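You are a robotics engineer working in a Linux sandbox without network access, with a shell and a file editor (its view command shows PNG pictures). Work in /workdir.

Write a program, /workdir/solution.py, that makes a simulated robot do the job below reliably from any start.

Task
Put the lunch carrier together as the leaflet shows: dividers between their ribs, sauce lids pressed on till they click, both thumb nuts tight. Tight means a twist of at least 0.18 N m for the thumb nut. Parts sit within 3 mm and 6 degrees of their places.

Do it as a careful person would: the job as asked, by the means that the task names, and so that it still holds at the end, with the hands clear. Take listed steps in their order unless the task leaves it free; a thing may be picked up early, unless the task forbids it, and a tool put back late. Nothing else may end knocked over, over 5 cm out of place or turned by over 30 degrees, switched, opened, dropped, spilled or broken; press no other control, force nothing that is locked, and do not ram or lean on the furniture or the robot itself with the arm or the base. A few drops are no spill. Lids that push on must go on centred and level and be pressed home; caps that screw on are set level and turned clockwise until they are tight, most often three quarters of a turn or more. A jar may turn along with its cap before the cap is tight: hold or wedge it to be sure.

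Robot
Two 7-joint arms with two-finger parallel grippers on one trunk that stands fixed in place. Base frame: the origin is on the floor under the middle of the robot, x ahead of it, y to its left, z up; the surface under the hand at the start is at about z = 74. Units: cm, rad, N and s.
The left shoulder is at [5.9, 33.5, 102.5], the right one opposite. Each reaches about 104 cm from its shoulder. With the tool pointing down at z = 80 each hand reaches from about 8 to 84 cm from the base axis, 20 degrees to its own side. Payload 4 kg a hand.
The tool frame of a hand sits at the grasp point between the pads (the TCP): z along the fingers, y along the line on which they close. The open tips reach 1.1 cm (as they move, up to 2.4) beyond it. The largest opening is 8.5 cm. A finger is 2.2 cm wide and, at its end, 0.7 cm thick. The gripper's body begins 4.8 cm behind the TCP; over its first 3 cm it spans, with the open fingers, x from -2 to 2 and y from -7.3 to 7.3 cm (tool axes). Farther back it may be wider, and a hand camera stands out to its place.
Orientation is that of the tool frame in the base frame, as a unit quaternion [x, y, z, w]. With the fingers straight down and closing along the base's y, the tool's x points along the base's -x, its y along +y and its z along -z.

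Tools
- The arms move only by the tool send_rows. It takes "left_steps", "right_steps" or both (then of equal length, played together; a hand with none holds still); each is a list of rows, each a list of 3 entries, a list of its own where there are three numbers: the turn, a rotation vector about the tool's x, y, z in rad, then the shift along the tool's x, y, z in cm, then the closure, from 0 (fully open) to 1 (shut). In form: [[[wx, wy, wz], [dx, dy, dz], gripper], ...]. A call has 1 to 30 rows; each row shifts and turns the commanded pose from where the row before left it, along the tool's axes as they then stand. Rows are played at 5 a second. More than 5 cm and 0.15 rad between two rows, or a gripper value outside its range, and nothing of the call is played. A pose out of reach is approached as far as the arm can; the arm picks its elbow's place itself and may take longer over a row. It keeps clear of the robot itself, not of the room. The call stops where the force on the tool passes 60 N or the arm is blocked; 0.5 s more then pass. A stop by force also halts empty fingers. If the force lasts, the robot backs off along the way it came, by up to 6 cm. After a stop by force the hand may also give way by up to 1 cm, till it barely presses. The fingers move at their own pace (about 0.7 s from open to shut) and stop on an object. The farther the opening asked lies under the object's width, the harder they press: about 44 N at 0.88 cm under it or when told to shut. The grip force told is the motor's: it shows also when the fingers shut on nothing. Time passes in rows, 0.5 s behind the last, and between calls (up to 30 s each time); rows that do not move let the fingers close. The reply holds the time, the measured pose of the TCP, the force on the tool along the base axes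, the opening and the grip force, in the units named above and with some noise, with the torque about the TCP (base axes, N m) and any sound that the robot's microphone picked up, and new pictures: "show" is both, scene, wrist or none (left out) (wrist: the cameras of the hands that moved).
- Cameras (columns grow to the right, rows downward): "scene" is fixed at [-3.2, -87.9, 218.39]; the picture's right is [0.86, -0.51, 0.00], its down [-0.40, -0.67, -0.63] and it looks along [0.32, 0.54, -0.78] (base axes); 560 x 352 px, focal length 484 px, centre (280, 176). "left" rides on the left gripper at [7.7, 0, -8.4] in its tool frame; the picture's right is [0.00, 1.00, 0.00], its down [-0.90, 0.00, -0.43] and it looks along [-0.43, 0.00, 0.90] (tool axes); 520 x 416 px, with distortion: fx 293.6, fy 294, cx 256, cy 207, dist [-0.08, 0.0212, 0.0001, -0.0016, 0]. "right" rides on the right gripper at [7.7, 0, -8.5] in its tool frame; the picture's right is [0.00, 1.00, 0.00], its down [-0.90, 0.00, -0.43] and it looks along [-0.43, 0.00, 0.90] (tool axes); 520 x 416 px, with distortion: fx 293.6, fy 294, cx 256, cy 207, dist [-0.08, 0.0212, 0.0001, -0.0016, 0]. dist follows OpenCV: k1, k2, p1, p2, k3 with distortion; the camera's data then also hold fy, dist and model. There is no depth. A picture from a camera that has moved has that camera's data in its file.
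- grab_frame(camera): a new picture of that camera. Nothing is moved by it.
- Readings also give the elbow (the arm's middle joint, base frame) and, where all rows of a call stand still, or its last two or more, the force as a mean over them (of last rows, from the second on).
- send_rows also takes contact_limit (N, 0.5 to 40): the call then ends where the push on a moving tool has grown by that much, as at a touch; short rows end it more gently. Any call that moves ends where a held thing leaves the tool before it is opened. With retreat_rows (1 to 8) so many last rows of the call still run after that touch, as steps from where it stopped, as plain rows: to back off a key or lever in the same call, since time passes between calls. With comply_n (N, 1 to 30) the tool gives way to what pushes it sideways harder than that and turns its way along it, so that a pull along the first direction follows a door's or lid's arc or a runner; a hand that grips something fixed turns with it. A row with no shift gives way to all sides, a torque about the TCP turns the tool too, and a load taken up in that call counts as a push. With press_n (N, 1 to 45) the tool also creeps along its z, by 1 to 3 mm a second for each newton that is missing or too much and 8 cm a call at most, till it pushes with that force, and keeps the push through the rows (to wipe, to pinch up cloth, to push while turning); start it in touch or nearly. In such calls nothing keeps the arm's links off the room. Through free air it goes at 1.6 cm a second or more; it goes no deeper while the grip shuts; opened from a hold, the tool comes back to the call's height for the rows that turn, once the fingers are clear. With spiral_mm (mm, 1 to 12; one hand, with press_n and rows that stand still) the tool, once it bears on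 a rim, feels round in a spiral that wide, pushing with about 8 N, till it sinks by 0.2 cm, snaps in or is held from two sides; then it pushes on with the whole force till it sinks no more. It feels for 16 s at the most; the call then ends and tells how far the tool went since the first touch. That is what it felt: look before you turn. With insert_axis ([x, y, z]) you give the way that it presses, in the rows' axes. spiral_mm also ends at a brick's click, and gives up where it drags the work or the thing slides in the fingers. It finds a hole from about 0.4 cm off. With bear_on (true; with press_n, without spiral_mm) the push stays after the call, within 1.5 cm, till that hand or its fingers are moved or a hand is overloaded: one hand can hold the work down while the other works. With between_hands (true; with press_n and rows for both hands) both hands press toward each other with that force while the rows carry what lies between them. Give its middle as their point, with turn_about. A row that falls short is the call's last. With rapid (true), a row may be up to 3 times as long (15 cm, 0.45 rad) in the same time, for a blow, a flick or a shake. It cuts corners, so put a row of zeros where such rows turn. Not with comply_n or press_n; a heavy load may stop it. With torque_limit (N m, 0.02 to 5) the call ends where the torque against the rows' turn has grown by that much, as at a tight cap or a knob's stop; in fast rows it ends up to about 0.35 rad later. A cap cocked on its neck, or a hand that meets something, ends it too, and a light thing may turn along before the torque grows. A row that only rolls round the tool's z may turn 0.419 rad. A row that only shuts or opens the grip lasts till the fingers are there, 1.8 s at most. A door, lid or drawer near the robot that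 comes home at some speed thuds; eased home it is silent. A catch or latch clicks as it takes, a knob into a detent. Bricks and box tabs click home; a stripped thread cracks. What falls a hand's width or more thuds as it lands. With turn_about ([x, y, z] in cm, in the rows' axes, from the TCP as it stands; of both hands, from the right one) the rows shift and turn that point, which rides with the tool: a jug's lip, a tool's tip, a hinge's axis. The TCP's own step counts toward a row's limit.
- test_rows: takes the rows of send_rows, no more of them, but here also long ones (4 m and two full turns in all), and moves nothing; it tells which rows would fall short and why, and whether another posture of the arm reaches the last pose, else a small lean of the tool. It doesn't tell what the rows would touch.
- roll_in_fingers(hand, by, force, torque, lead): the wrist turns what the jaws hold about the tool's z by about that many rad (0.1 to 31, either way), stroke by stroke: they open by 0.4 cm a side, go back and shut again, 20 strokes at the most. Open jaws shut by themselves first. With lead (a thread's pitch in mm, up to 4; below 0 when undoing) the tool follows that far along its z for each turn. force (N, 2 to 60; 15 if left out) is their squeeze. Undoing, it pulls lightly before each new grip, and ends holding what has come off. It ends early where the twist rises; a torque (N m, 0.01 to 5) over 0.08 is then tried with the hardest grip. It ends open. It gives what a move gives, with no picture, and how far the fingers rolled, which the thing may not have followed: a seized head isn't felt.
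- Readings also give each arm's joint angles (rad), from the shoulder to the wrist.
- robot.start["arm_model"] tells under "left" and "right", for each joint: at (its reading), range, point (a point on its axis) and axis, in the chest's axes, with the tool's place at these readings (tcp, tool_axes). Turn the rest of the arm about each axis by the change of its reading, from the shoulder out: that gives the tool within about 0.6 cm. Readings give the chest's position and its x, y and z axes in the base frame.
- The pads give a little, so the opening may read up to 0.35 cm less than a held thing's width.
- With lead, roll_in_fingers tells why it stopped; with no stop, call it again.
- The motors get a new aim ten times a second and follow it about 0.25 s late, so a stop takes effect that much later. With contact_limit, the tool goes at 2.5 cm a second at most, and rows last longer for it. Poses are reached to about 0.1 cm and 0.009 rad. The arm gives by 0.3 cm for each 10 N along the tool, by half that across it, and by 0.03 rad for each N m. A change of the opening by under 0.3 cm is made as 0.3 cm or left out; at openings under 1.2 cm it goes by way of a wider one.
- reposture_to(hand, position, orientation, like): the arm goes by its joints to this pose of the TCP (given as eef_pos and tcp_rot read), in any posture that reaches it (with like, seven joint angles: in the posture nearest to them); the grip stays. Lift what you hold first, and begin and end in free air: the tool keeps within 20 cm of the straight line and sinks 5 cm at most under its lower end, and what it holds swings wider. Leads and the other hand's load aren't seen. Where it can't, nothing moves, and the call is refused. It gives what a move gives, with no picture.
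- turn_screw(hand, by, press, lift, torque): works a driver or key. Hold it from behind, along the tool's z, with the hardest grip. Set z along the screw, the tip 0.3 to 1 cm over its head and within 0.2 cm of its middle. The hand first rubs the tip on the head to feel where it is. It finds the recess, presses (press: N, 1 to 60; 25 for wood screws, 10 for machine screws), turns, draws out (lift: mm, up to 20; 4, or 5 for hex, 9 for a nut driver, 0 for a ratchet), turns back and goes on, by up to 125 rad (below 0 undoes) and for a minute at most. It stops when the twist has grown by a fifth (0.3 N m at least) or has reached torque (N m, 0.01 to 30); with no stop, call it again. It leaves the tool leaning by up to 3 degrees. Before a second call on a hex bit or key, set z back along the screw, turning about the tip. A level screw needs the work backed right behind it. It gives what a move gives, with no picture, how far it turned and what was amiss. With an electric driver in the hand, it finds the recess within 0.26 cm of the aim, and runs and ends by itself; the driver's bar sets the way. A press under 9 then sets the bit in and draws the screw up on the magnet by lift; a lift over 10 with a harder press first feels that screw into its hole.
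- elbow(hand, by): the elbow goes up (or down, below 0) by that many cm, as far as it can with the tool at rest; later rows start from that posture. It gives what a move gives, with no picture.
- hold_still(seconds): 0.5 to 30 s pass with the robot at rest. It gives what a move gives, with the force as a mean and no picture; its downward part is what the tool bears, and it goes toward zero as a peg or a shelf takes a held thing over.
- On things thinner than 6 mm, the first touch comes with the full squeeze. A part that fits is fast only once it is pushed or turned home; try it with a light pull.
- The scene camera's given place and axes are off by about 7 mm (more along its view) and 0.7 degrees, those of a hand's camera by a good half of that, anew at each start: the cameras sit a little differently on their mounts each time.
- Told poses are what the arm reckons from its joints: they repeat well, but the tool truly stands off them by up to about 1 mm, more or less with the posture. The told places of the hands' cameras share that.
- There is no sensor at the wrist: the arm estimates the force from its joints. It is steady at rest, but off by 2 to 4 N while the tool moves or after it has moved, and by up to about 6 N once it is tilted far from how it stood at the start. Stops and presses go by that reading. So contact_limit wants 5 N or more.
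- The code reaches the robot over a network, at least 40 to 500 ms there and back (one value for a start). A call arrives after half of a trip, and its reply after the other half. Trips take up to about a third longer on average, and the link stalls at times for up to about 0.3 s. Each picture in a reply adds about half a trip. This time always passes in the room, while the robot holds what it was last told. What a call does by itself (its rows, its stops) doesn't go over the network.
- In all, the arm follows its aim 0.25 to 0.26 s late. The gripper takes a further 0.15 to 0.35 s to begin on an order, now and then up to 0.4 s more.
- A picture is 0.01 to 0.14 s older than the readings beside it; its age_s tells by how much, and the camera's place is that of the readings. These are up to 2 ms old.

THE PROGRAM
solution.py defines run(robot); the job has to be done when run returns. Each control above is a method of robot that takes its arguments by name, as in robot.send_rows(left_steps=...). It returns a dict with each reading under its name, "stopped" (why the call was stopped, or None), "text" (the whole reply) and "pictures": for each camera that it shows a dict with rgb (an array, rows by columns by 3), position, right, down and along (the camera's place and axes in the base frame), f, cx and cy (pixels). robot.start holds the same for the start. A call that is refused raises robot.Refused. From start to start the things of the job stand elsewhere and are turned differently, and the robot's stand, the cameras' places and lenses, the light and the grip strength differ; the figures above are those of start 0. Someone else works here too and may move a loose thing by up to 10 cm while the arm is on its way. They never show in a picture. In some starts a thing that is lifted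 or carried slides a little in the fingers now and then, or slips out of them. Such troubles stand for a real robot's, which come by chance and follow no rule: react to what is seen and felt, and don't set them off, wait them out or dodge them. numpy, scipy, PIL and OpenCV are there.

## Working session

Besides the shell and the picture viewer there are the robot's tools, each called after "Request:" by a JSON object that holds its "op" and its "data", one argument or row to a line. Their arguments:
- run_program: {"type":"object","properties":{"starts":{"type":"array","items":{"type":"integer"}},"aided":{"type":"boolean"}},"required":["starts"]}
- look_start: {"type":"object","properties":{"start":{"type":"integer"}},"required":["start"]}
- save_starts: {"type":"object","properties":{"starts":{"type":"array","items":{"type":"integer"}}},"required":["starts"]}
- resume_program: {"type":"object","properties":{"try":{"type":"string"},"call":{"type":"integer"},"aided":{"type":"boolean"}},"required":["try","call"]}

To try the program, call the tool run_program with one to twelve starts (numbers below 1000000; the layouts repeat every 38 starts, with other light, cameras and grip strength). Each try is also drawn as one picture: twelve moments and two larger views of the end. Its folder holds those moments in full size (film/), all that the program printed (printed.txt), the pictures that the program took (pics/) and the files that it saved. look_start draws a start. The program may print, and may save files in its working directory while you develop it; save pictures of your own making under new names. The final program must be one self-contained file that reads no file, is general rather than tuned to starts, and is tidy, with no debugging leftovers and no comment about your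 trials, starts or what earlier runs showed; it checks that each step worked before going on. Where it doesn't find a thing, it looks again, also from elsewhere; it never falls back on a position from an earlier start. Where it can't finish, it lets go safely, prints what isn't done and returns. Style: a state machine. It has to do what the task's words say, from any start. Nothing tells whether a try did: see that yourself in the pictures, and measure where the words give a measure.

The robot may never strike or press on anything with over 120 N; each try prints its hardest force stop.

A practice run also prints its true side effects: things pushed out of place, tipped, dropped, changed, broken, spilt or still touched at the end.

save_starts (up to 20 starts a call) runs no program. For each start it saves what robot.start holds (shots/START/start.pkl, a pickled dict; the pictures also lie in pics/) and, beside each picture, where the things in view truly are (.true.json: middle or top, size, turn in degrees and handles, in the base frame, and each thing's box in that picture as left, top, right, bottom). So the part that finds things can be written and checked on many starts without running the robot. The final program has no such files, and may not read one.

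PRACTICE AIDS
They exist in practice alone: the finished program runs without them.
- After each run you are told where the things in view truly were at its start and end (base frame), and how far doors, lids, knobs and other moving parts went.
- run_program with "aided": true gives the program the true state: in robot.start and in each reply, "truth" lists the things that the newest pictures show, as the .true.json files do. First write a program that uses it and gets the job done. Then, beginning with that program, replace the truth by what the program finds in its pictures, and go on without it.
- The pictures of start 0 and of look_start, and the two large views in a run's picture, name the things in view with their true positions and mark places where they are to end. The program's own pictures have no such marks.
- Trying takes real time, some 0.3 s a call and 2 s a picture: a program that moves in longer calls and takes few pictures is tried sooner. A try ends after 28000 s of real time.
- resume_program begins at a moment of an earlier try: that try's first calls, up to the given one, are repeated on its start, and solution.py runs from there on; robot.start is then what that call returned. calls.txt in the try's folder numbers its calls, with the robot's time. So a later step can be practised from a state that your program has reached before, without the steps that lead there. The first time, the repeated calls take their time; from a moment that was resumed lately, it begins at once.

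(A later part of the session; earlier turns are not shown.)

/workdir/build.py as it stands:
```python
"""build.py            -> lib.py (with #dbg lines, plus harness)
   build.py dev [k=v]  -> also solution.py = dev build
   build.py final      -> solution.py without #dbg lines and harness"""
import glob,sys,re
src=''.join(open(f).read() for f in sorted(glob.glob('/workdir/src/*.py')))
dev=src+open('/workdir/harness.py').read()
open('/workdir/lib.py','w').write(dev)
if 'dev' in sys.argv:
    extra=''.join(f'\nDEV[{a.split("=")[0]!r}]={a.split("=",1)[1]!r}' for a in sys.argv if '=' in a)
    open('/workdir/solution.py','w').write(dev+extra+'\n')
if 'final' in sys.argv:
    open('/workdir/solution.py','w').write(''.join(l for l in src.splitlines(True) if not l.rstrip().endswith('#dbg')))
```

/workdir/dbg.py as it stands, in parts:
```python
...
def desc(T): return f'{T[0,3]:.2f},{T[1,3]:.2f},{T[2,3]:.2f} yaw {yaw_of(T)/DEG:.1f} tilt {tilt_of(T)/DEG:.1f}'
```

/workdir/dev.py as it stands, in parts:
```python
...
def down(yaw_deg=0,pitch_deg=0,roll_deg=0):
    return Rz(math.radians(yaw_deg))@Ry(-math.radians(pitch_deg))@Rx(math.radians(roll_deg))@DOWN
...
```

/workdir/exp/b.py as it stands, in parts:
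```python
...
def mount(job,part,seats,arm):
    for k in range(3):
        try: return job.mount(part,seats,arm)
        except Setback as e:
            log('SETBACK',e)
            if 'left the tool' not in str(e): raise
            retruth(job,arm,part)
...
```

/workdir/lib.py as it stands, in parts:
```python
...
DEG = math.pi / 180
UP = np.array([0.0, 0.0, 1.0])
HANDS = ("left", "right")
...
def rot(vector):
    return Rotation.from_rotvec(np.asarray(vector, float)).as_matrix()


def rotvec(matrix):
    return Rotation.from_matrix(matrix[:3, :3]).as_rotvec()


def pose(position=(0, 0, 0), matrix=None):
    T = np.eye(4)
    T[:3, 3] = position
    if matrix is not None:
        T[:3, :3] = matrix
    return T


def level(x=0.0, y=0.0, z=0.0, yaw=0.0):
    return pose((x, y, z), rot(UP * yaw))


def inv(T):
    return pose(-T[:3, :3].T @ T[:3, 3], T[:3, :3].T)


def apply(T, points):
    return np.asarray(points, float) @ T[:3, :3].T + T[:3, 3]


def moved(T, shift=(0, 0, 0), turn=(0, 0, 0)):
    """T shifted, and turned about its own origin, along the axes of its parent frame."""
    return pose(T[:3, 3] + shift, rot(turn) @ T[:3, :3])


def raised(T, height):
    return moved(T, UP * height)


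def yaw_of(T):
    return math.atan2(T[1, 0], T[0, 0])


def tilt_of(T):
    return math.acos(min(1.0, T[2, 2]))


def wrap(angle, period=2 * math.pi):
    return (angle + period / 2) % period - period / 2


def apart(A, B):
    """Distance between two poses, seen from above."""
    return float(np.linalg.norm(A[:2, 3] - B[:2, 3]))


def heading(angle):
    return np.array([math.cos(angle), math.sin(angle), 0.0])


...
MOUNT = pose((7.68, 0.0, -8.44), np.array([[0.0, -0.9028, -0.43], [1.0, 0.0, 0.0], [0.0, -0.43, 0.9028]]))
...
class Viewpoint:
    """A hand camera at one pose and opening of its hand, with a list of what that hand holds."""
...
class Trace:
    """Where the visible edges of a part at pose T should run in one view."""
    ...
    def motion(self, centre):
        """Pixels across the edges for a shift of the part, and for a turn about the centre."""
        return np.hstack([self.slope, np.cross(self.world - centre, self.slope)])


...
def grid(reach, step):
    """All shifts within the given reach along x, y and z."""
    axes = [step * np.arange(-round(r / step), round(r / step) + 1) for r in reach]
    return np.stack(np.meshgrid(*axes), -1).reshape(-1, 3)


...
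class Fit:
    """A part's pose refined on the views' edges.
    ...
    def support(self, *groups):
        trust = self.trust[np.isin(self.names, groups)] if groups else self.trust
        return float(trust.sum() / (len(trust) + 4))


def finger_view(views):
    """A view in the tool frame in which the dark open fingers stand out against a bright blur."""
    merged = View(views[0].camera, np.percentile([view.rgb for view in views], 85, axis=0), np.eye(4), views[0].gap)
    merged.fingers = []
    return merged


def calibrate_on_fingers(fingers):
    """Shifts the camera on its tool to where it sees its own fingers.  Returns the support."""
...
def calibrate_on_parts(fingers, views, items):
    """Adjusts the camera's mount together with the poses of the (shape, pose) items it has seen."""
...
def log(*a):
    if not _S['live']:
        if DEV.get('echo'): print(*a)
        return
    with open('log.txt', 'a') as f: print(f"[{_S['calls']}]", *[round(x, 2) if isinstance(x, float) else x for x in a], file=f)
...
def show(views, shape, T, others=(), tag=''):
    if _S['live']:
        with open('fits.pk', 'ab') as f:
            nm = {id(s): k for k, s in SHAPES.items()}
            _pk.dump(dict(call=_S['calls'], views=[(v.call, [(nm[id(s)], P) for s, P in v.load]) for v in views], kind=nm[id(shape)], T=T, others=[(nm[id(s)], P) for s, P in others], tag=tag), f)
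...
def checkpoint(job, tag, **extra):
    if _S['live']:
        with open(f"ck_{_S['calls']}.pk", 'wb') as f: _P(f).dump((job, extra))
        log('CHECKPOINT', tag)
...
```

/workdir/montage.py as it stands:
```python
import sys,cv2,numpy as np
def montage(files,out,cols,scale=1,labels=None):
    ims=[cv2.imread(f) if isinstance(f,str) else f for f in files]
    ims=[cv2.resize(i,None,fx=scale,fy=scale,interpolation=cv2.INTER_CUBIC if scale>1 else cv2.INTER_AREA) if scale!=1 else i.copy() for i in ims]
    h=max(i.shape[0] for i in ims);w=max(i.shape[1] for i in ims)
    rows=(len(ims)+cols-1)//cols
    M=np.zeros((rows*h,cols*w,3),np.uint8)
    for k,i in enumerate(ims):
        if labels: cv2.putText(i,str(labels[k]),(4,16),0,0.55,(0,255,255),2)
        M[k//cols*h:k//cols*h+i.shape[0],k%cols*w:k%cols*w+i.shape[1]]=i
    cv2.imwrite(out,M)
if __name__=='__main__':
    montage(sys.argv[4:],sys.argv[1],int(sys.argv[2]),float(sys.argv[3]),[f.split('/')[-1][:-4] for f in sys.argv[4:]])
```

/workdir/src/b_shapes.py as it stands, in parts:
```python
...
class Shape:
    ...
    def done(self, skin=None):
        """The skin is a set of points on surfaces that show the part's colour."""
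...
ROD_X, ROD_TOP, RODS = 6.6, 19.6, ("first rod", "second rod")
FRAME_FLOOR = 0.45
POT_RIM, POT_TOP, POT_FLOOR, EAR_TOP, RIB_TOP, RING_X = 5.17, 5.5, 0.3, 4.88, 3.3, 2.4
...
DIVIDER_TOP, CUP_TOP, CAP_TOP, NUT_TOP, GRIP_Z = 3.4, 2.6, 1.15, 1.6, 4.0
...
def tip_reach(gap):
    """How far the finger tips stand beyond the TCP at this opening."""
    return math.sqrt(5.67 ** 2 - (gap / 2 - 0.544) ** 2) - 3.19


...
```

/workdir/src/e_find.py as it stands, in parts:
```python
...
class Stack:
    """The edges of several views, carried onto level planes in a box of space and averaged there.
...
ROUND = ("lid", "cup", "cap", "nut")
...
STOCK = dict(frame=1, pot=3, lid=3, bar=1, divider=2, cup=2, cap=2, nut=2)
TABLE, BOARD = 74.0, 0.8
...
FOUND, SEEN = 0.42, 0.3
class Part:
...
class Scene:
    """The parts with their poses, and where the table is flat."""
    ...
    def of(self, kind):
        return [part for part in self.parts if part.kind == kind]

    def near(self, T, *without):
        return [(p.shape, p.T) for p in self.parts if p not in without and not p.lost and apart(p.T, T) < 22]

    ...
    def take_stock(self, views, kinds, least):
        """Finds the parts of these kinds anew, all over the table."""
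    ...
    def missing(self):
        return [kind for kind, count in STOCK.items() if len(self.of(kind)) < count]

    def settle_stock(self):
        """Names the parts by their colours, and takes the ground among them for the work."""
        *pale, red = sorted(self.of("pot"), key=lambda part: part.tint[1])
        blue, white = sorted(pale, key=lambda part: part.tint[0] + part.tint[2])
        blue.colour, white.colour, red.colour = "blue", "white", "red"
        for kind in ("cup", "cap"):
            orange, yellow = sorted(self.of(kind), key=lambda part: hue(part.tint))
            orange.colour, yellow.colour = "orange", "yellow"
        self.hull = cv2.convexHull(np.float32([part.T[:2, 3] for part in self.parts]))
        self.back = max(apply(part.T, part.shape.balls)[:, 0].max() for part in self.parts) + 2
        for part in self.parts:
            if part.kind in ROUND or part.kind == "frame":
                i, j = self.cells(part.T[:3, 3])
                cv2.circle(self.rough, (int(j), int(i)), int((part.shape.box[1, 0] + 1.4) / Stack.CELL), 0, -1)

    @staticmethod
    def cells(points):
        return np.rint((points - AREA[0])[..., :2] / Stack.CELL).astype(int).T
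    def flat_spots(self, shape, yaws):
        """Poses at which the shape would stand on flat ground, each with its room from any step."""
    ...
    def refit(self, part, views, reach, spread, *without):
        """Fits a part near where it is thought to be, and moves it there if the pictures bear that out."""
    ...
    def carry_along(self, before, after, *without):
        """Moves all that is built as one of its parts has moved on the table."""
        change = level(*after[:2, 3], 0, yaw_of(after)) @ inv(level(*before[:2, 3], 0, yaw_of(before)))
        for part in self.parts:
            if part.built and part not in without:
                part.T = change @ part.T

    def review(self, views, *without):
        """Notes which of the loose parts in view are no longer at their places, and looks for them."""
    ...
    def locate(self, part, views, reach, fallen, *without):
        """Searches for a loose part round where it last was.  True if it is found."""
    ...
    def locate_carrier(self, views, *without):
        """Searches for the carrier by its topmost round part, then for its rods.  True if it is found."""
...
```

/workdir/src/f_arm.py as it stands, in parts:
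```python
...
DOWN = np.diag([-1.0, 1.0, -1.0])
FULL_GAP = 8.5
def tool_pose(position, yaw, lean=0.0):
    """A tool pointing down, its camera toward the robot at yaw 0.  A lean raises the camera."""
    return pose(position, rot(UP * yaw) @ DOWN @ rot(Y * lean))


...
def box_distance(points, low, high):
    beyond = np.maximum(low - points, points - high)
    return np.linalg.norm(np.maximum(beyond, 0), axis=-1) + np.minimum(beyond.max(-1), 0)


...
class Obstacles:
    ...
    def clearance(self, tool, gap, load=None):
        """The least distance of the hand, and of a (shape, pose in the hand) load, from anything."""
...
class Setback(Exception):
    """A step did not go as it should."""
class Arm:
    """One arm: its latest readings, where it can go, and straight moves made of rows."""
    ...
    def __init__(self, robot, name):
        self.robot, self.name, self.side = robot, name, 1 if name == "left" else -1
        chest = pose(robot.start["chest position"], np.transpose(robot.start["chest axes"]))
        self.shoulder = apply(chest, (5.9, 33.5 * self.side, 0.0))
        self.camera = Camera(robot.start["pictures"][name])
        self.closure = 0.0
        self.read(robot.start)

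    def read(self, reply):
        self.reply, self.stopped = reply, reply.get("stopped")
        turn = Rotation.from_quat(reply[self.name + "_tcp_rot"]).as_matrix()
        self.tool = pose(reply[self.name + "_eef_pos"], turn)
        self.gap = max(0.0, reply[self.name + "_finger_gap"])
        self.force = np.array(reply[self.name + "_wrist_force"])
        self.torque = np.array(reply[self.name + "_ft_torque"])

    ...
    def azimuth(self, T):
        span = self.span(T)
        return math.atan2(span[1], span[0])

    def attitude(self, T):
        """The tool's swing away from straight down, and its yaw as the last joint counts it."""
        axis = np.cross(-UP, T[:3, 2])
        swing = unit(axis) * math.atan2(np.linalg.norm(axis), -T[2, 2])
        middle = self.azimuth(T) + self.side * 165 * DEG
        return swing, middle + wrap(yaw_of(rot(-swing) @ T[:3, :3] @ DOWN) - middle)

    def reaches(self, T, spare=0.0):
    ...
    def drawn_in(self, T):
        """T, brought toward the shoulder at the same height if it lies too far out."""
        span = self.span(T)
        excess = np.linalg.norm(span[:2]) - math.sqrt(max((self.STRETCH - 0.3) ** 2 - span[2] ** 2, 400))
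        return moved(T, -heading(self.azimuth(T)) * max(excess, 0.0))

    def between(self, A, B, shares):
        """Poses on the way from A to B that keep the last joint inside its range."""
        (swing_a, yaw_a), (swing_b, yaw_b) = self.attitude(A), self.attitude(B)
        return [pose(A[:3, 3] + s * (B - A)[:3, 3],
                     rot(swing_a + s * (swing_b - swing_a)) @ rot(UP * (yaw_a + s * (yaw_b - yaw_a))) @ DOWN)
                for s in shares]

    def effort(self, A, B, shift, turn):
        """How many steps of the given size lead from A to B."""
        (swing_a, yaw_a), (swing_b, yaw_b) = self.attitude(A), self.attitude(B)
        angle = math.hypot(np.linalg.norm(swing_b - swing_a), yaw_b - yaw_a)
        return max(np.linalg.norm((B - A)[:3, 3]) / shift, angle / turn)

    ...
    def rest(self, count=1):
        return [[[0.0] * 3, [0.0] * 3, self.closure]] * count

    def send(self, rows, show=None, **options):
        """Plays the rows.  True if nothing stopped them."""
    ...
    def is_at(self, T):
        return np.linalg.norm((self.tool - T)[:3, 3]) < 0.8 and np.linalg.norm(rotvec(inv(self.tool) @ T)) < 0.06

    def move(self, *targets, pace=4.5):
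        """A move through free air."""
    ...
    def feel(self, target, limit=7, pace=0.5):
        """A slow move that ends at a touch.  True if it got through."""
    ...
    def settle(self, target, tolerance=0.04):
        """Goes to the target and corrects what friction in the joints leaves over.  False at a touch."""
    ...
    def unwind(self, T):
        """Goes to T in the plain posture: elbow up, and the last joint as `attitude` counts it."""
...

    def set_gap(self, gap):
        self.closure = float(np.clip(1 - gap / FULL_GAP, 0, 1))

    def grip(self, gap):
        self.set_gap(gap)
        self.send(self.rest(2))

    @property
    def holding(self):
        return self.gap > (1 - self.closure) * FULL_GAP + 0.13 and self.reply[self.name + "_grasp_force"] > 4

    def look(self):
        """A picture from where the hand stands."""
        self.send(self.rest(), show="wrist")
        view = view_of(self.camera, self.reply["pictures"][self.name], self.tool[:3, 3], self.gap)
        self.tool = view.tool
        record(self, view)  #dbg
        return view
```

View /workdir/v/m.png

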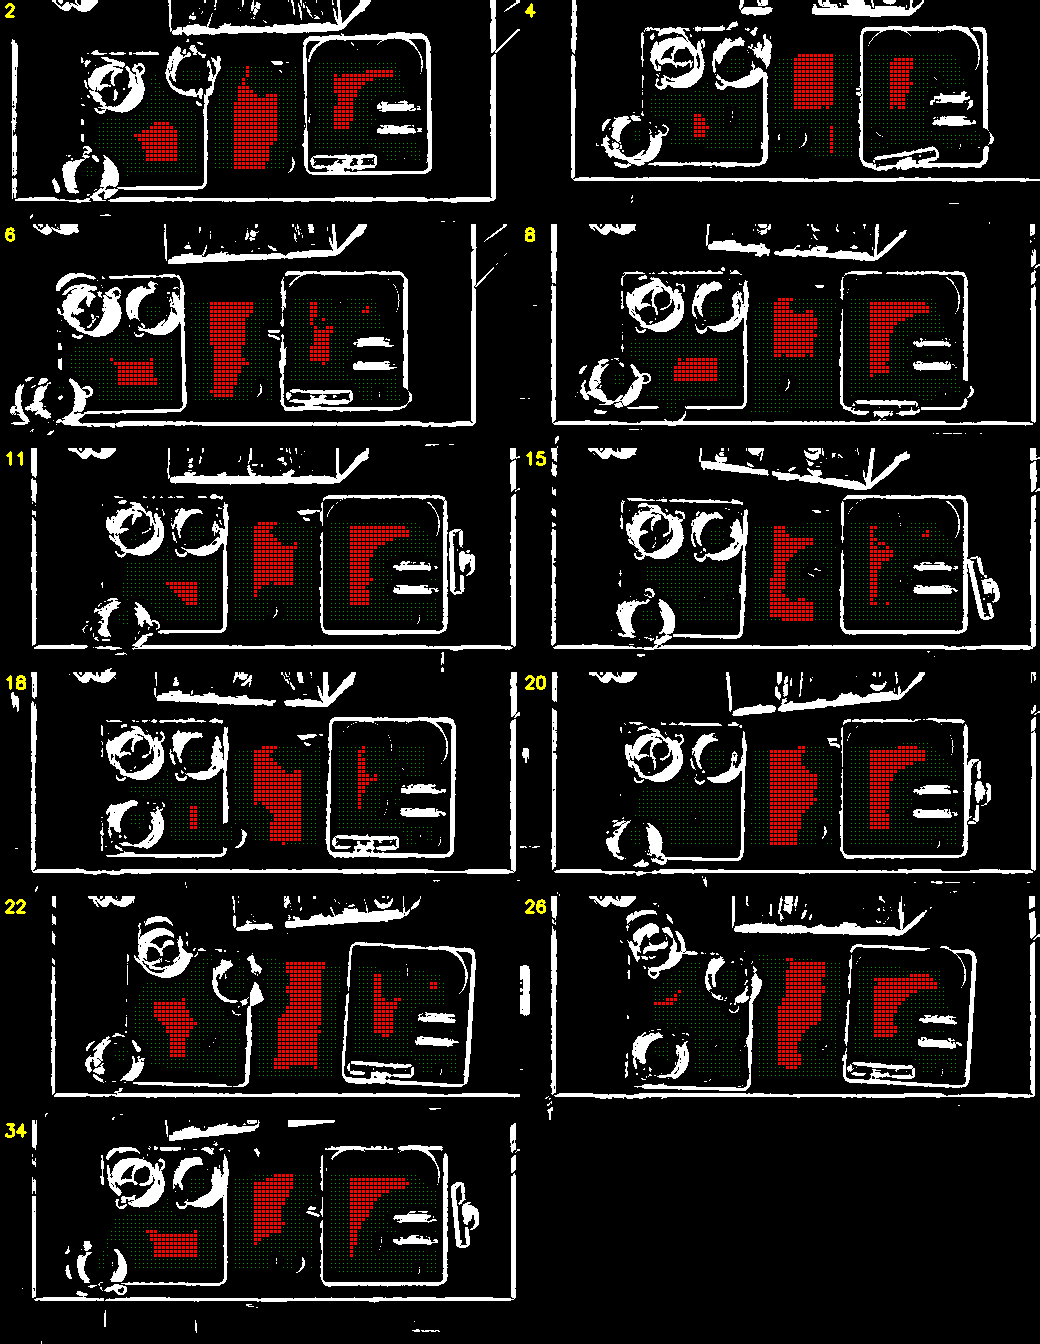

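```bash
cd /workdir && python - <<'E'
s=open('/workdir/src/e_find.py').read()
s=s.replace('''/ Stack.CELL), 0, -1)
''','''/ Stack.CELL), 0, -1)
        _, labels, stats, _ = cv2.connectedComponentsWithStats(self.rough)
        self.rough[np.hypot(stats[:, 2], stats[:, 3])[labels] * Stack.CELL < 7] = 0
''')
open('/workdir/src/e_find.py','w').write(s)
E
cat > src/g_plan.py <<'E'


# ---------------------------------------------------------------- grips, seats and ways

class Grip:
    """How a kind of part is held: its width there, the openings before and after, and the
    places (x, y, z, yaw) of the finger tips on it, the preferred ones first."""

    def __init__(self, width, opening, release, places, squeeze=0.0, over_floor=False):
        self.width, self.opening, self.release, self.places = width, opening, release, places
        self.squeeze, self.over_floor = squeeze, over_floor

    def grasps(self):
        """Poses of the tool in the part's frame, each with a cost."""
        for lean in (0, -5, 5, -10, 10, -15, 15, -22, 22):
            lift = 1.1 * abs(math.sin(lean * DEG)) * self.over_floor
            for k, (x, y, z, yaw) in enumerate(self.places):
                tool = tool_pose((x, y, z + lift), yaw * DEG, lean * DEG) @ level(z=-tip_reach(self.width))
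                yield tool, abs(lean) / 4 + 0.3 * k


def on_wall(angle, yaw):
    return (*(5.15 * heading((90 + angle) * DEG))[:2], 3.3, angle + yaw)


GRIPS = dict(
    frame=Grip(0.76, 3.0, 2.8, [(ROD_X, 0, 15.8, 90), (ROD_X, 0, 15.8, -90)]),
    pot=Grip(0.4, 2.6, 1.4, [on_wall(angle, yaw) for angle in (0, 20, -20) for yaw in (0, 180)]),
    divider=Grip(0.29, 1.8, 1.3, [(-1.5, 0, z, 0) for z in (1.4, 1.8, 2.2)]),
    lid=Grip(1.97, 3.8, 2.9, [(0, 0, 0.5, 0)], over_floor=True),
    cup=Grip(0.7, 1.9, 1.4, [(0, 1.63, 0.8, 0), (0, 1.63, 0.8, 180)], over_floor=True),
    cap=Grip(4.15, 5.8, 4.7, [(0.3, 0, 0.3, 0)], squeeze=3.6, over_floor=True),
    bar=Grip(1.52, 3.6, 2.6, [(0, 0, 2.8, 0)]),
    nut=Grip(2.52, 4.4, 3.4, [(0, 0, 0.4, 0)], over_floor=True))


def turns(kind):
    """The turns about its own axis that leave a part of this kind as it is."""
    return [level(yaw=angle * DEG) for angle in range(0, 360, 15 if kind in ROUND else 180)]


class Seat:
    """Where a part is to be let go: on a base part, or on the table if there is none.

    The part first meets its base `entry` cm higher up.  At a loose seat it is left to drop the rest.
    """

    def __init__(self, base, offset, entry, cost=0.0, loose=False):
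        self.base, self.offset, self.entry, self.cost, self.loose = base, offset, entry, cost, loose

    @property
    def goal(self):
        if self.base is None:
            return self.offset
        height = self.offset[2, 3] + self.entry
        return level(*apply(self.base.T, UP * height) - UP * height, yaw_of(self.base.T)) @ self.offset


def best_end(arm, obstacles, kind, seats, grasp, gap, start, least=0.1):
    """Cost, seat and turn for the best way to have the part at one of the seats with this grasp."""
    best = None
    for seat, turn in itertools.product(seats, turns(kind)):
        T = seat.goal @ turn
        rise = max(seat.entry + 2, TABLE + ROD_TOP + 1.5 - T[2, 3] if seat.base else 0)
        cost = seat.cost + 0.3 * arm.effort(start, T @ grasp, 100, 1.0)
        if (best and cost > best[0]) or not (arm.reaches(T @ grasp) and arm.reaches(T @ level(z=rise) @ grasp)):
            continue
        room = min(obstacles.clearance(T @ level(z=h) @ grasp, gap) for h in (0, 0.7, 1.5, 3, 5, 7.5, 10, 13))
        cost += 0.5 / min(max(room, 0.1), 2.0) + 30 * max(0.1 - room, 0)
        if room > least and (best is None or cost < best[0]):
            best = cost, seat, turn
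    return best


class Task:
    """Taking one part to one of its seats, with the arm and the grasp that suit best."""

    def __init__(self, scene, arms, part, seats):
        self.part, self.seats, self.grip = part, seats, GRIPS[part.kind]
        self.cost, self.arm, self.grasp = math.inf, None, None
        self.held, self.seat, self.turn, self.misses = None, None, None, 0
        obstacles, lying = scene.obstacles(part), [Seat(None, part.T, 2.0)]
        for (grasp, cost), arm in itertools.product(self.grip.grasps(), arms):
            cost += 0.05 * np.linalg.norm(part.T[:2, 3] - arm.shoulder[:2])
            if cost > self.cost or (part.kind == "nut" and seats[0].base and grasp[2, 2] > -0.999):
                continue
            pick = best_end(arm, obstacles, part.kind, lying, grasp, self.grip.opening, arm.parking)
            drop = pick and best_end(arm, obstacles, part.kind, seats, grasp, self.grip.release,
                                     part.T @ pick[2] @ grasp)
            if drop and cost + pick[0] + drop[0] < self.cost:
                self.cost, self.arm, self.grasp = cost + pick[0] + drop[0], arm, pick[2] @ grasp

    @property
    def load(self):
        return self.part.shape, self.held

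    def tool_at(self, height):
        """The tool's pose when the held part is this high over its seat."""
        return self.seat.goal @ self.turn @ level(z=height) @ inv(self.held)

    def height(self):
        """How high the held part is over its seat."""
        return (inv(self.seat.goal) @ self.arm.tool @ self.held)[2, 3]


def hang(tool, load):
    """How far the finger tips or the load reach below the TCP."""
    if load is None:
        return 2.5
    return max(2.5, tool[2, 3] - apply(tool @ load[1], load[0].balls)[:, 2].min())


def flight(arm, obstacles, start, target, load, floor):
    """The two ends of the lowest clear level way from over the start to over the target."""
    lowest = max(start[2, 3], target[2, 3], floor + max(hang(start, load), hang(target, load)))
    for height in np.arange(lowest, lowest + 40):
        A, B = (arm.drawn_in(raised(T, height - T[2, 3])) for T in (start, target))
        way = arm.between(A, B, np.linspace(0, 1, math.ceil(arm.effort(A, B, 1.5, 0.15)) + 2))
        if all(obstacles.clearance(T, max(arm.gap, arm.asked), load) > 1.2 for T in way):
            return A, B
    raise Setback("there is no clear way")


def plumb(arm, T, over):
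    """A stop between T and a pose over it that keeps the way upright as long as the arm reaches."""
    heights = [h for h in np.arange(over[2, 3] - T[2, 3], 0, -0.5) if arm.reaches(raised(T, h))]
    return [raised(T, heights[0])] if heights and apart(T, over) > 0.2 else []


def way(arm, obstacles, start, target, load, floor):
    """The stops on the way to the target: up, across and down."""
    A, B = flight(arm, obstacles, start, target, load, floor)
    stops = [start, *plumb(arm, start, A), A, B, *plumb(arm, target, B)]
    return [T for before, T in zip(stops, stops[1:])
            if min(arm.effort(before, T, 0.3, 0.02), arm.effort(T, target, 0.3, 0.02)) > 1] + [target]


def low_way(scene, arm, part, target, load):
    """The stops for carrying a part to the carrier: low and round other things, and up only beside it."""
    obstacles, carrier, best = scene.obstacles(part), scene.of("frame")[0].T, None
    floor, radius = TABLE + 4, 9.5 + part.shape.box[1, 0]
    if apart(part.T, carrier) > radius:
        for angle in np.arange(-105, 106, 21) * DEG:
            foot = level(*(carrier[:3, 3] + radius * heading(angle))[:2], floor)
            foot = pose((foot @ inv(load[1]))[:3, 3] * UP, target[:3, :3]) if False else \
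                moved(target, foot[:3, 3] - (target @ load[1])[:3, 3])
            if arm.reaches(foot) and arm.reaches(raised(foot, target[2, 3] - foot[2, 3])):
                end = flight(arm, obstacles, arm.tool, foot, load, floor)[1]
                cost = end[2, 3] + 0.2 * apart(arm.tool, foot)
                if best is None or cost < best[0]:
                    best = cost, end
    if best is None or best[1][2, 3] > target[2, 3] - 3:
        return way(arm, obstacles, arm.tool, target, load, floor)
    return way(arm, obstacles, arm.tool, best[1], load, floor) + way(arm, obstacles, best[1], target, load, floor)


def vantage(scene, arm, part, over, task=None):
    """A pose near the given one from which the camera learns the most about a part."""
    carried = [task.part] if task else []
    obstacles, others = scene.obstacles(*carried), scene.near(part.T, part, *carried)
    gap = max(arm.gap, arm.asked)

    def knowledge(tool):
        spot = Viewpoint(arm.camera, tool, gap, [(task.part.shape, tool @ task.held)] if task else [])
        J = Trace(spot, part.shape, part.T, others).motion(part.T[:3, 3] + UP * part.shape.box[1, 2])
        return J.T @ J

    known, best = knowledge(over) + np.diag([1, 1, 100, 1e4, 1e4, 10]), None
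    clear = max(0.0, TABLE + ROD_TOP + 1.5 + hang(over, task and task.load) - over[2, 3]) * part.built
    for x, y, z in itertools.product((-6, -3, 0, 3, 6), (-8, -4, 0, 4, 8), (0.5, 3.5)):
        tool = arm.drawn_in(raised(over, clear + z) @ level(x, y))
        if arm.reaches(tool) and obstacles.clearance(tool, gap, task and task.load) > 1.2:
            doubt = np.diag(np.linalg.inv(known + knowledge(tool)))
            cost = (doubt @ (1, 1, 0.3, 0, 0, 40 * (part.kind not in ROUND))) * (1 + math.hypot(x, y) / 30)
            if best is None or cost < best[0]:
                best = cost, tool
    return best[1] if best else arm.drawn_in(raised(over, clear + 3))
E
python - <<'E'
s=open('/workdir/src/g_plan.py').read()
s=s.replace('''            foot = pose((foot @ inv(load[1]))[:3, 3] * UP, target[:3, :3]) if False else \\
                moved(target, foot[:3, 3] - (target @ load[1])[:3, 3])
''','''            foot = moved(target, foot[:3, 3] - (target @ load[1])[:3, 3])
''')
open('/workdir/src/g_plan.py','w').write(s)
s=open('/workdir/src/f_arm.py').read()
s=s.replace('''        self.closure = 0.0
''','''        self.parking = tool_pose((40, 46 * self.side, 106), self.side * 60 * DEG)
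        self.asked = FULL_GAP
''')
s=s.replace('''    def set_gap(self, gap):
        self.closure = float(np.clip(1 - gap / FULL_GAP, 0, 1))

    def grip(self, gap):
        self.set_gap(gap)
''','''    @property
    def closure(self):
        return float(np.clip(1 - self.asked / FULL_GAP, 0, 1))

    def grip(self, gap):
        self.asked = gap
''').replace("(1 - self.closure) * FULL_GAP + 0.13","self.asked + 0.13")
open('/workdir/src/f_arm.py','w').write(s)
E
cat > src/h_job.py <<'E'


# ---------------------------------------------------------------- the job

LEAFLET = [("pot", "blue"), ("divider", None), ("lid", None), ("pot", "white"), ("divider", None), ("lid", None),
           ("pot", "red"), ("cup", "yellow"), ("cup", "orange"), ("cap", "yellow"), ("cap", "orange"),
           ("lid", None), ("bar", None), ("nut", None), ("nut", None)]
TIER, LID_SINK, CAP_SINK, BAR_PLATE = 5.8, 1.3, 0.52, 0.37
SITE_YAW = -45 * DEG
PATIENCE = 8


class Job:
    """The state machine.  Each state is a method that returns the next state, or None at the end."""

    def __init__(self, robot):
        self.robot, self.scene = robot, Scene()
        self.arms = [Arm(robot, name) for name in HANDS]
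        self.done, self.task, self.site, self.setbacks = [], None, None, 0

    def run(self, state):
        while state:
            log("STATE", state.__name__, self.task and self.task.part, max(arm.reply["time_s"] for arm in self.arms))  #dbg
            checkpoint(self, state.__name__)  #dbg
            try:
                state = state()
            except (Setback, self.robot.Refused) as setback:
                self.setbacks += 1
                print(f"Setback with the {self.task.part if self.task else 'survey'}: {setback}")
                log("SETBACK", setback)  #dbg
                state = None if state == self.give_up else self.recover if self.setbacks < PATIENCE else self.give_up

    # ------------------------------------------------------------ helpers

    @property
    def frame(self):
        return self.scene.of("frame")[0]

    def latest(self, kind, colour=None):
        return [part for part in self.done if part.kind == kind and colour in (None, part.colour)][-1]

    def seats(self, kind, colour):
        """The seats of the next part, as the leaflet shows it."""
        count = sum(part.kind == kind for part in self.done)
        if kind == "pot":
            z = FRAME_FLOOR + count * TIER
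            return [Seat(self.frame, level(z=z), ROD_TOP - z - EAR_TOP + 0.2)]
        pot, top = self.latest("pot"), FRAME_FLOOR + 3 * TIER
        if kind == "divider":
            leaning = [level(z=RIB_TOP - 0.2) @ pose(matrix=rot(X * roll * DEG)) @ level(z=-1.4) for roll in (-4.5, 4.5)]
            return [Seat(pot, level(z=POT_FLOOR), RIB_TOP - POT_FLOOR), *(Seat(pot, T, 1.6, 3.0, True) for T in leaning)]
        if kind == "lid":
            return [Seat(pot, level(z=POT_TOP - LID_SINK), 1.4)]
        if kind == "cup":
            return [Seat(pot, level(RING_X * (2 * count - 1), 0, POT_FLOOR), 0.5)]
        if kind == "cap":
            return [Seat(self.latest("cup", colour), level(z=CUP_TOP - CAP_SINK), 0.6)]
        if kind == "bar":
            return [Seat(self.frame, level(z=top), ROD_TOP - top + 0.1)]
        return [Seat(self.frame, level(ROD_X * (2 * count - 1), 0, top + BAR_PLATE), ROD_TOP - top - BAR_PLATE)]

    def spare_seats(self, part, arm):
        """Flat places clear of the other things and near the arm, the best first."""
        others = [other for other in self.scene.parts if other is not part]
        balls = np.vstack([apply(other.T, other.shape.balls[::4])[:, :2] for other in others])
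        spots, size = [], part.shape.box[1, 0]
        for T, flat in self.scene.flat_spots(part.shape, [0] if part.kind in ROUND else np.arange(4) * 45 * DEG):
            foot = apply(T, part.shape.balls[::6])[:, None, :2]
            room = min(np.linalg.norm(foot - balls, axis=2).min(), np.linalg.norm(T[:2, 3] - balls, axis=1).min(),
                       apart(T, self.site) - 9 - size)
            if room > 1.5 and all(apart(T, other.T) > other.shape.box[1, 1] for other in others):
                reach = np.linalg.norm(T[:2, 3] - arm.shoulder[:2])
                spots.append((0.3 * max(reach, 58) + 0.05 * apart(T, part.T) - min(room, 5) - min(flat - size, 2), T))
        spots.sort(key=lambda spot: spot[0])
        chosen = []
        for _, T in spots:
            if len(chosen) < 12 and all(apart(T, other.goal) > 4 for other in chosen):
                chosen.append(Seat(None, T, BOARD + 0.6))
        return chosen

    def choose_site(self):
        """A flat place for the carrier that both arms reach well, with little in the way."""
        def cost(spot):
            T, flat = spot
            reach = max(np.linalg.norm(T[:2, 3] - arm.shoulder[:2]) for arm in self.arms)
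            return max(reach, 62) - 0.5 * min(flat, 11) + sum(1.5 + (p.kind != "cup") * 8 for p in self.in_the_way(T))
        spots = list(self.scene.flat_spots(self.frame.shape, [SITE_YAW]))
        return min(spots, key=cost)[0] if spots else self.frame.T

    def in_the_way(self, site):
        return [part for part in self.scene.parts if part is not self.frame and apart(part.T, site) < 16
                and box_distance(apply(inv(site), apply(part.T, part.shape.balls)), *self.frame.shape.box).min() < 0.8]

    def travel(self, arm, target, floor=TABLE + 7.5):
        """Takes the empty hand to the target, with the other arm out of the way."""
        for other in self.arms:
            if other is not arm and not other.is_at(other.parking):
                other.move(*way(other, self.scene.obstacles(), other.tool, other.parking, None, TABLE + 7.5))
        arm.move(*way(arm, self.scene.obstacles(), arm.tool, target, None, floor))

    def look_holding(self, task):
        """A picture with the part in the hand, from which its place between the fingers is renewed."""
        arm, part, shape = task.arm, task.part, task.part.shape
        view = arm.look()
        if not arm.holding:
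            raise Setback("it is not in the fingers")
        part.T, spread = view.tool @ task.held, (0.2, 0.2, 0.03, 0.03)
        others = self.scene.near(part.T, part)
        fit = Fit([view], shape, part.T, spread, others)
        rolls = np.arange(-24, 24.1, 1.5) if part.kind in ("pot", "frame") else [0]
        axis = level(*task.held[:2, 3]) if part.kind == "pot" else level()
        starts = [view.tool @ level(z=1.5) @ pose(matrix=rot(Y * pitch * DEG)) @ level(z=-1.5)
                  @ axis @ level(yaw=roll * DEG) @ inv(axis) @ task.held for pitch in (-8, -4, 0, 4, 8) for roll in rolls]
        shifts = grid((0.2 if part.kind in ("pot", "cup") else 1.2, 0.1, 1.4), 0.1) @ view.tool[:3, :3].T
        slid = Fit([view], shape, search([view], shape, starts, shifts, 2.0, others), spread, others)
        log("    sup", fit.support(), slid.support())  #dbg
        if slid.support() > fit.support() + 0.05:
            fit = slid
        change = inv(view.tool) @ fit.T
        log("  held", part, (change - task.held)[:3, 3], rotvec(change @ inv(task.held)) / DEG, "sup", fit.support(), len(fit.trust), fit.doubt[:3], arm.gap)  #dbg
        show([view], part.shape, fit.T, others)  #dbg
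        if fit.support() > SEEN:
            part.T, task.held = fit.T, inv(view.tool) @ fit.T
        elif len(fit.trust) > 15:
            raise Setback("it has moved in the fingers")
        view.load = [(shape, part.T)]
        return view

    def fit_base(self, base, views, reach, *without):
        """Renews the pose of a built part, and of the whole carrier if that has moved.  True if it is seen."""
        if base.kind == "cup" and not self.fit_base(self.latest("pot"), views, reach, *without):
            return False
        before = base.T
        fit = self.scene.refit(base, views, reach, (1, 0.15, 0.006, 0.1), *without)
        if fit.support() <= SEEN or (base.kind == "frame" and min(fit.support(rod) for rod in RODS) < 0.2):
            log("  rods", [fit.support(rod) for rod in RODS])  #dbg
            base.T = before
            return False
        if base.kind != "cup" and (apart(base.T, before) > 0.2 or abs(wrap(yaw_of(base.T) - yaw_of(before))) > 1.5 * DEG):
            self.scene.carry_along(before, base.T, base)
        return True

    def look_round(self, arm, centre, radius, height, task=None):
        """Pictures of a place from several sides."""
        views = []
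        for turn in (60, 150, 240):
            yaw = arm.azimuth(tool_pose(centre, 0)) + arm.side * turn * DEG
            tool = arm.drawn_in(tool_pose((*(centre - radius * heading(yaw))[:2], height), yaw))
            obstacles = self.scene.obstacles(*([task.part] if task else []))
            if arm.reaches(tool) and obstacles.clearance(tool, FULL_GAP, task and task.load) > 1.2:
                if task:
                    arm.move(*way(arm, obstacles, arm.tool, tool, task.load, TABLE + 7.5))
                else:
                    self.travel(arm, tool)
                views.append(self.look_holding(task) if task else arm.look())
        return views

    def back_out(self, arm, height):
        arm.move(arm.drawn_in(raised(arm.tool, height)), pace=2)

    # ------------------------------------------------------------ states

    def survey(self):
        """Looks over the table, tunes the cameras and finds all parts."""
        scene, views = self.scene, {arm: [] for arm in self.arms}
        for arm in self.arms:
            arm.grip(FULL_GAP)
            arm.move(arm.drawn_in(raised(arm.tool, max(0.0, 106 - arm.tool[2, 3]))))
            arm.unwind(arm.parking)
        for forward, outward in ((0, 0), (-8, 10), (5, -8)):
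            for arm in self.arms:
                for x, y, yaw, lean in ((60, 35, 35, -3), (62, 29, 105, 3), (61, 31, 200, 12), (64, 24, 280, 3), (60, 9, 300, 0)):
                    tool = arm.drawn_in(tool_pose((x + forward, 10 + (y + outward) * arm.side, 101), arm.side * yaw * DEG, lean * DEG))
                    if arm.reaches(tool):
                        arm.move(tool)
                        views[arm].append(arm.look())
                arm.move(arm.parking)
            fingers = {arm: finger_view(views[arm]) for arm in self.arms}
            for arm in self.arms:
                calibrate_on_fingers(fingers[arm])
            for kinds, least in ((("frame", "pot", "lid"), 0.25), (STOCK, FOUND)):
                scene.take_stock(sum(views.values(), []), kinds, least)
                for arm in self.arms:
                    calibrate_on_parts(fingers[arm], views[arm], [(part.shape, part.T) for part in scene.parts])
                    log("mount", arm.camera.mount[:3, 3] - MOUNT[:3, 3], rotvec(arm.camera.mount @ inv(MOUNT)) / DEG)  #dbg
            if not scene.missing():
                scene.settle_stock()
                self.site = self.choose_site()
                log("site", desc(self.site), [f"{p} {desc(p.T)}" for p in scene.parts])  #dbg
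                return self.choose
        print("Not found:", ", ".join(scene.missing()))
        return self.give_up

    def choose(self):
        """Decides which part is to be moved next, by which arm and how."""
        scene, frame = self.scene, self.frame
        if len(self.done) == len(LEAFLET):
            return self.finish
        if frame.built:
            kind, colour = LEAFLET[len(self.done)]
            parts = [part for part in scene.of(kind) if part.colour == colour and not part.built]
            seats = self.seats(kind, colour)
        elif self.in_the_way(self.site):
            parts, seats = self.in_the_way(self.site)[:1], None
        else:
            parts, seats = [frame], [Seat(None, self.site, BOARD + 0.6)]
        tasks = [Task(scene, self.arms, part, seats) for part in parts if seats]
        if not any(task.arm for task in tasks):
            tasks = [self.relay(part, seats) for part in parts]
        task = min(filter(None, tasks), key=lambda task: task.cost, default=None)
        if task is None:
            raise Setback(f"there is no way to take the {parts[0]} there")
        self.task = task
        log("== ", task.part, task.arm.name, task.cost, desc(task.grasp @ pose(matrix=DOWN)), "to", desc(task.seats[0].goal))  #dbg
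        return self.fetch

    def relay(self, part, seats):
        """A task that puts the part on a free place, from which it can be taken on to the seats."""
        for arm in sorted(self.arms, key=lambda arm: np.linalg.norm(self.site[:2, 3] - arm.shoulder[:2])):
            for spare in self.spare_seats(part, arm):
                task, lying = Task(self.scene, self.arms, part, [spare]), part.T
                part.T = spare.goal
                onward = task.arm and (not seats or Task(self.scene, [arm], part, seats).arm)
                part.T = lying
                if onward:
                    return task
        return None

    def fetch(self):
        """Goes to the part and makes sure of where it lies."""
        arm, part = self.task.arm, self.task.part
        planned, tool = part.T, part.T @ self.task.grasp
        arm.asked = FULL_GAP
        over = arm.drawn_in(raised(tool, 6 if part.kind == "frame" else 8))
        self.travel(arm, vantage(self.scene, arm, part, raised(over, 2)))
        views = [arm.look()]
        self.scene.review(views, part)
        if self.scene.refit(part, views, 1.0, (1, 0.3, 0.03, 0.1)).support() > SEEN:
            self.travel(arm, over)
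            views.append(arm.look())
            fit = self.scene.refit(part, views, 0.6, (1, 0.3, 0.05, 0.1))
            if fit.support() > FOUND and Fit(views[1:], part.shape, part.T, (0.1, 0.1, 0.01, 0.01)).support() > SEEN:
                if tilt_of(part.T) < 3.5 * DEG:
                    part.T = level(*part.T[:3, 3], yaw_of(part.T))
                same = apart(part.T, planned) < 1 and np.linalg.norm(rotvec(part.T @ inv(planned))) < 7 * DEG
                return self.grasp if same else self.choose
        part.lost = True
        if self.scene.locate(part, views[-1:], 12, False):
            return self.choose
        raise Setback("it is not where it was")

    def grasp(self):
        """Takes hold of the part and lifts it clear."""
        task = self.task
        arm, part, tool = task.arm, task.part, task.part.T @ task.grasp
        before = part.T @ level(z=min(3.5, part.shape.box[1, 2] + 0.8)) @ task.grasp
        if part.kind == "frame":
            before = raised(tool, 4.6)
        arm.asked = task.grip.opening
        arm.move(before, pace=2.5)
        arm.settle(before, 0.1)
        if not arm.feel(tool, 8, 0.8) and np.linalg.norm((arm.tool - tool)[:3, 3]) > 0.35:
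            raise Setback("the fingers met something")
        arm.grip(task.grip.squeeze)
        log("  at grasp", (arm.tool - tool)[:3, 3], "gap", arm.gap, arm.reply[arm.name + "_grasp_force"])  #dbg
        if not arm.holding or abs(arm.gap - task.grip.width) > 0.5:
            raise Setback("the fingers did not close on it")
        task.held = inv(arm.tool) @ part.T
        task.held[1, 3] = inv(task.grasp)[1, 3]
        self.scene.carried = part
        self.back_out(arm, 2.3 if part.kind == "frame" else 3.5)
        self.look_holding(task)
        return self.carry

    def carry(self):
        """Brings the held part right over its seat."""
        task, scene = self.task, self.scene
        arm, part = task.arm, task.part
        end = best_end(arm, scene.obstacles(part), part.kind, task.seats, inv(task.held), task.grip.release, arm.tool, -0.1)
        if end is None:
            task.misses = PATIENCE
            raise Setback("it cannot be seated as it is held")
        _, task.seat, task.turn = end
        base, entry = task.seat.base, task.seat.entry
        if base is None:
            floor = TABLE + (2.2 if part.kind == "frame" else 4)
            arm.move(*way(arm, scene.obstacles(part), arm.tool, task.tool_at(entry + 0.8), task.load, floor), pace=3)
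            self.look_holding(task)
            return self.lower
        target = vantage(scene, arm, base, task.tool_at(entry + 0.8), task)
        arm.move(*low_way(scene, arm, part, target, task.load))
        views = [self.look_holding(task)]
        if not self.fit_base(base, views, 0.8, part):
            views += self.look_round(arm, self.frame.T[:3, 3], 5, target[2, 3] + 3, task)
            if not (scene.locate_carrier(views, part) and self.fit_base(base, views, 0.8, part)):
                raise Setback("the carrier is not to be seen")
            return self.carry
        arm.move(*way(arm, scene.obstacles(part), arm.tool, task.tool_at(entry + 0.8), task.load, TABLE), pace=2.5)
        views.append(self.look_holding(task))
        if not self.fit_base(base, views, 0.3, part):
            raise Setback("the carrier has moved")
        return self.lower

    def lower(self):
        """Feels the held part down onto its seat."""
        task = self.task
        arm, seat = task.arm, task.seat
        if seat.base is None:
            arm.feel(task.tool_at(-0.8), 6)
            log("  set down", task.height(), arm.force)  #dbg
            return self.release
        if arm.settle(task.tool_at(seat.entry + 0.3)):
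            log("  settled", (arm.tool - task.tool_at(0))[:3, 3], rotvec(arm.tool @ inv(task.tool_at(0))) / DEG, arm.force)  #dbg
            if task.part.kind == "nut":
                return self.screw
            if arm.feel(task.tool_at(max(seat.entry - 1.0, 0.3)), 6, 0.4):
                arm.feel(task.tool_at(0 if seat.loose else -0.3), 7, 0.6)
        log("  seated", (arm.tool - task.tool_at(0))[:3, 3], arm.force)  #dbg
        if task.height() > (0.7 if task.part.kind == "cap" else 0.28):
            raise Setback("it does not go in")
        return self.release

    def screw(self):
        raise NotImplementedError

    def release(self):
        """Lets go and draws the fingers off."""
        task = self.task
        arm, part = task.arm, task.part
        part.T = arm.tool @ task.held
        arm.grip(task.grip.release)
        arm.move(arm.drawn_in(part.T @ level(z=5.5) @ inv(task.held)), pace=2)
        task.held = None
        if task.seat.loose:
            part.T = task.seats[0].goal
        return self.press if part.kind == "cap" and task.seat.base else self.check

    def press(self):
        """Presses a part home with the shut fingers."""
        arm, part = self.task.arm, self.task.part
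        top = apply(self.task.seats[0].goal, UP * (part.shape.box[1, 2] + tip_reach(0)))
        tool = tool_pose(top, arm.attitude(arm.tool)[1])
        if not arm.reaches(raised(tool, 3)):
            tool = pose(top, arm.tool[:3, :3])
        arm.asked = 0.0
        arm.move(raised(tool, 3.5), pace=2)
        arm.settle(raised(tool, 1.2), 0.08)
        arm.feel(raised(tool, -0.5), 6)
        log("  touch", (arm.tool - tool)[:3, 3], arm.force)  #dbg
        for force in (12, 22, 32):
            arm.send(arm.rest(6), press_n=force)
            log("  press", force, (arm.tool - tool)[:3, 3], arm.force, arm.reply["text"][-300:] if force == 32 else "")  #dbg
        self.back_out(arm, 5)
        part.T = self.task.seats[0].goal
        return self.check

    def check(self):
        """Looks whether the part sits where it belongs."""
        task, scene = self.task, self.scene
        arm, part, seat = task.arm, task.part, task.seats[0]
        if scene.obstacles().clearance(arm.tool, FULL_GAP) > 0.3:
            arm.grip(FULL_GAP)
        views = [arm.look()]
        part.built = seat.base is not None
        target = vantage(scene, arm, part, arm.tool)
        self.travel(arm, target)
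        arm.grip(FULL_GAP)
        views.append(arm.look())
        part.built = False
        fit = scene.refit(part, views, 0.6, (0.5, 0.5, 0.05, 0.1))
        if fit.support() < FOUND:
            part.lost = True
            raise Setback("it is not where it was put")
        if seat.base is None:
            turned = abs(wrap(yaw_of(part.T) - yaw_of(seat.goal), math.pi))
            part.built = part is self.frame and apart(part.T, seat.goal) < 1.5 and turned < 10 * DEG and tilt_of(part.T) < 1.5 * DEG
            return self.choose
        if seat.base.kind == "frame" and not self.fit_base(seat.base, views, 0.3):
            raise Setback("the rods are not to be seen")
        error = inv(seat.goal) @ part.T
        offset = apply(error, part.shape.box.mean(0)) - part.shape.box.mean(0)
        turned = 0 if part.kind in ROUND else abs(wrap(yaw_of(error), math.pi))
        log("  rel", offset, "tilt", tilt_of(error) / DEG, "yaw", turned / DEG)  #dbg
        if np.linalg.norm(offset) > 0.4 or max(tilt_of(error), turned) > 6 * DEG:
            raise Setback("it does not sit in its place")
        part.built, self.setbacks = True, 0
        self.done.append(part)
        return self.choose

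    def recover(self):
        """After a setback: tries again with the part still held, or else frees the hand and looks for it."""
        task = self.task
        if task is None:
            return self.survey if self.site is None else self.choose
        arm, part = task.arm, task.part
        arm.send(arm.rest(3))
        if task.held is not None and arm.holding:
            task.misses += 1
            lift = task.seat.entry + 1.5 - task.height() if task.seat and task.seat.base else 1.5
            self.back_out(arm, min(max(lift, 1.5), 16) if apart(part.T, self.frame.T) < 9 else 1.5)
            if task.misses > 3 and task.seats[0].base:
                task.seats, task.seat, task.misses = self.spare_seats(part, arm)[:4], None, 0
            return self.carry
        if task.held is not None:
            part.T, part.lost, task.held = arm.tool @ task.held, True, None
        elif arm.asked < task.grip.release:
            arm.grip(task.grip.opening)
        self.back_out(arm, 5)
        return self.search

    def search(self):
        """Looks all round where the part last was, and then farther afield."""
        scene, part = self.scene, self.task.part
        last = part.T
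        part.lost = True
        for shift in ((0, 0), (0, 15), (0, -15), (12, 0), (-12, 0)):
            part.T = moved(last, (*shift, 0))
            arm = min(self.arms, key=lambda arm: np.linalg.norm(part.T[:2, 3] - arm.shoulder[:2]))
            arm.asked = FULL_GAP
            views = self.look_round(arm, part.T[:3, 3], 3, TABLE + 24)
            if views and scene.locate(part, views, 14, True):
                scene.review(views, part)
                if self.frame.built and apart(last, self.frame.T) < 20 and not self.fit_base(self.frame, views, 0.8):
                    scene.locate_carrier(views)
                return self.choose
        part.T = last
        print(f"The {part} is not to be found.")
        return self.give_up

    def park(self):
        for arm in self.arms:
            obstacles = self.scene.obstacles()
            arm.move(*way(arm, obstacles, arm.tool, arm.parking, None, TABLE + 7.5))

    def finish(self):
        self.park()
        print("The lunch carrier is put together.")

    def give_up(self):
        """Sets down what is held, clears the hands and tells what is left."""
        left = [f"{colour} {kind}" if colour else kind for kind, colour in LEAFLET[len(self.done):]]
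        print("Not done:", ", ".join(left))
        task = self.task
        if task and task.held is not None and task.arm.holding:
            task.arm.feel(raised(task.arm.tool, -25))
            task.arm.grip(task.grip.release)
            self.back_out(task.arm, 6)
        self.park()


def run(robot):
    job = Job(robot)
    job.run(job.survey)
E
sed -i '/self.scene.carried = part/d' src/h_job.py; rm src/g_job.py
cat > t6.py <<'E'
# offline planning test on the truth of all layouts
from dbg import *
import sys,time
DEVV=lib.DEV
class Rb:
    Refused=KeyError
def mk(i):
    r=Rb(); r.start=pickle.load(open(f'shots/{i}/start.pkl','rb')); job=Job(r)
    d=pickle.load(open(f'v/scene{i}.pk','rb')); sc=job.scene
    sc.parts=[Part(k,T,t) for k,T,t in d['parts']]; sc.rough=d['rough']; sc.settle_stock(); job.site=job.choose_site(); return job
for i in sys.argv[1:]:
    job=mk(int(i)); t=time.time(); s=f'{i} site {job.site[:2,3]}'
    for n in range(25):
        try: st=job.choose()
        except Setback as e: s+=f' FAIL {e}'; break
        if st==job.finish: break
        k=job.task; seat=k.seats[0]; lean=tilt_of(k.grasp@pose(matrix=DOWN))/DEG
        s+=f" {k.part.kind}:{k.arm.name[0]}{k.cost:.0f}"+(f"/{lean:.0f}" if lean>1 else '')+('' if seat.base or k.part.kind=='frame' else f'->{seat.goal[:2,3]}')
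        k.part.T=seat.goal
        if seat.base: k.part.built=True; job.done.append(k.part)
        elif k.part.kind=='frame': k.part.built=True
    print(s,round(time.time()-t),'s')
E
export OMP_NUM_THREADS=1; python build.py; python t6.py 2 4 6 8 11 15 > v/a.txt 2>&1 & python t6.py 18 20 22 26 34 > v/b.txt 2>&1; wait; cat v/a.txt v/b.txt
```

```text
2 site [50. 10.] cup:l3->[59. 22.] frame:l4 pot:l5 divider:r9 lid:r4 pot:l4 divider:r4 lid:r4 pot:l4 cup:l4 cup:l5 cap:r9/10 cap:l4 lid:r6/5 bar:r3 nut:r4 nut:r4 19 s
4 site [55.  0.] frame:l5 pot:l5 divider:r9 lid:r4 pot:l4 divider:r4 lid:r4 pot:l5 cup:l5 cup:r6 cap:r7/5 cap:l5 lid:r6/5 bar:r3 nut:r4 nut:r4 25 s
6 site [49. 15.] cup:l3->[58. 53.] frame:l4 pot:l5 divider:r9 lid:r4 pot:l4 divider:r4 lid:r4 pot:l4 cup:l4 cup:l5 cap:l10/22 cap:l4 lid:r6/5 bar:r4 nut:r4 nut:r4 16 s
8 site [52.  8.] cup:l3->[59. 29.] frame:l4 pot:l5 divider:r9 lid:r4 pot:l3 divider:r4 lid:r4 pot:l4 cup:l5/5 cup:l5 cap:r7/5 cap:l4 lid:r4 bar:r3 nut:r3 nut:r3 17 s
11 site [52.  8.] cup:l3->[60. 41.] frame:l4 pot:l5 divider:r9 lid:r4 pot:l3 divider:r4 lid:r4 pot:l4 cup:l4 cup:l5 cap:r7/5 cap:l4 lid:r4 bar:r4 nut:r3 nut:r3 14 s
15 site [52.  8.] frame:l5 pot:l5 divider:r9 lid:r4 pot:l4 divider:r4 lid:r4 pot:l4 cup:l4 cup:l5 cap:r7/5 cap:l4 lid:r4 bar:r4 nut:r3 nut:r4 16 s
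18 site [53.  7.] frame:l4 pot:l5 divider:r9 lid:r4 pot:l3 divider:r4 lid:r4 pot:l4 cup:l4 cup:l8/10 cap:r7/5 cap:l4 lid:r4 bar:r3 nut:r3 nut:r3 27 s
20 site [52.  8.] cup:l3->[59. 27.] frame:l4 pot:l5 divider:r9 lid:r4 pot:l3 divider:r4 lid:r4 pot:l4 cup:l4 cup:l5 cap:r7/5 cap:l4 lid:r4 bar:r4 nut:r3 nut:r3 16 s
22 site [54.  4.] frame:l5 pot:l5 divider:r9 lid:r4 pot:l3 divider:r4 lid:r4 pot:l4 cup:l4 cup:l5 cap:r5 cap:l4 lid:r4 bar:r3 nut:r3 nut:r3 15 s
26 site [53.  7.] frame:l4 pot:l5 divider:r9 lid:r4 pot:l3 divider:r4 lid:r4 pot:l7/10 cup:l4 cup:l4 cap:r6 cap:l4 lid:r4 bar:r3 nut:r3 nut:r3 14 s
34 site [55.  5.] cup:l4->[64. 29.] frame:l7/5 pot:l5 divider:r9 lid:r4 pot:l4 divider:r4 lid:r4 pot:l5 cup:l5 cup:l5 cap:r10/15 cap:l5 lid:r6/5 bar:r4 nut:r4 nut:r4 14 s
```

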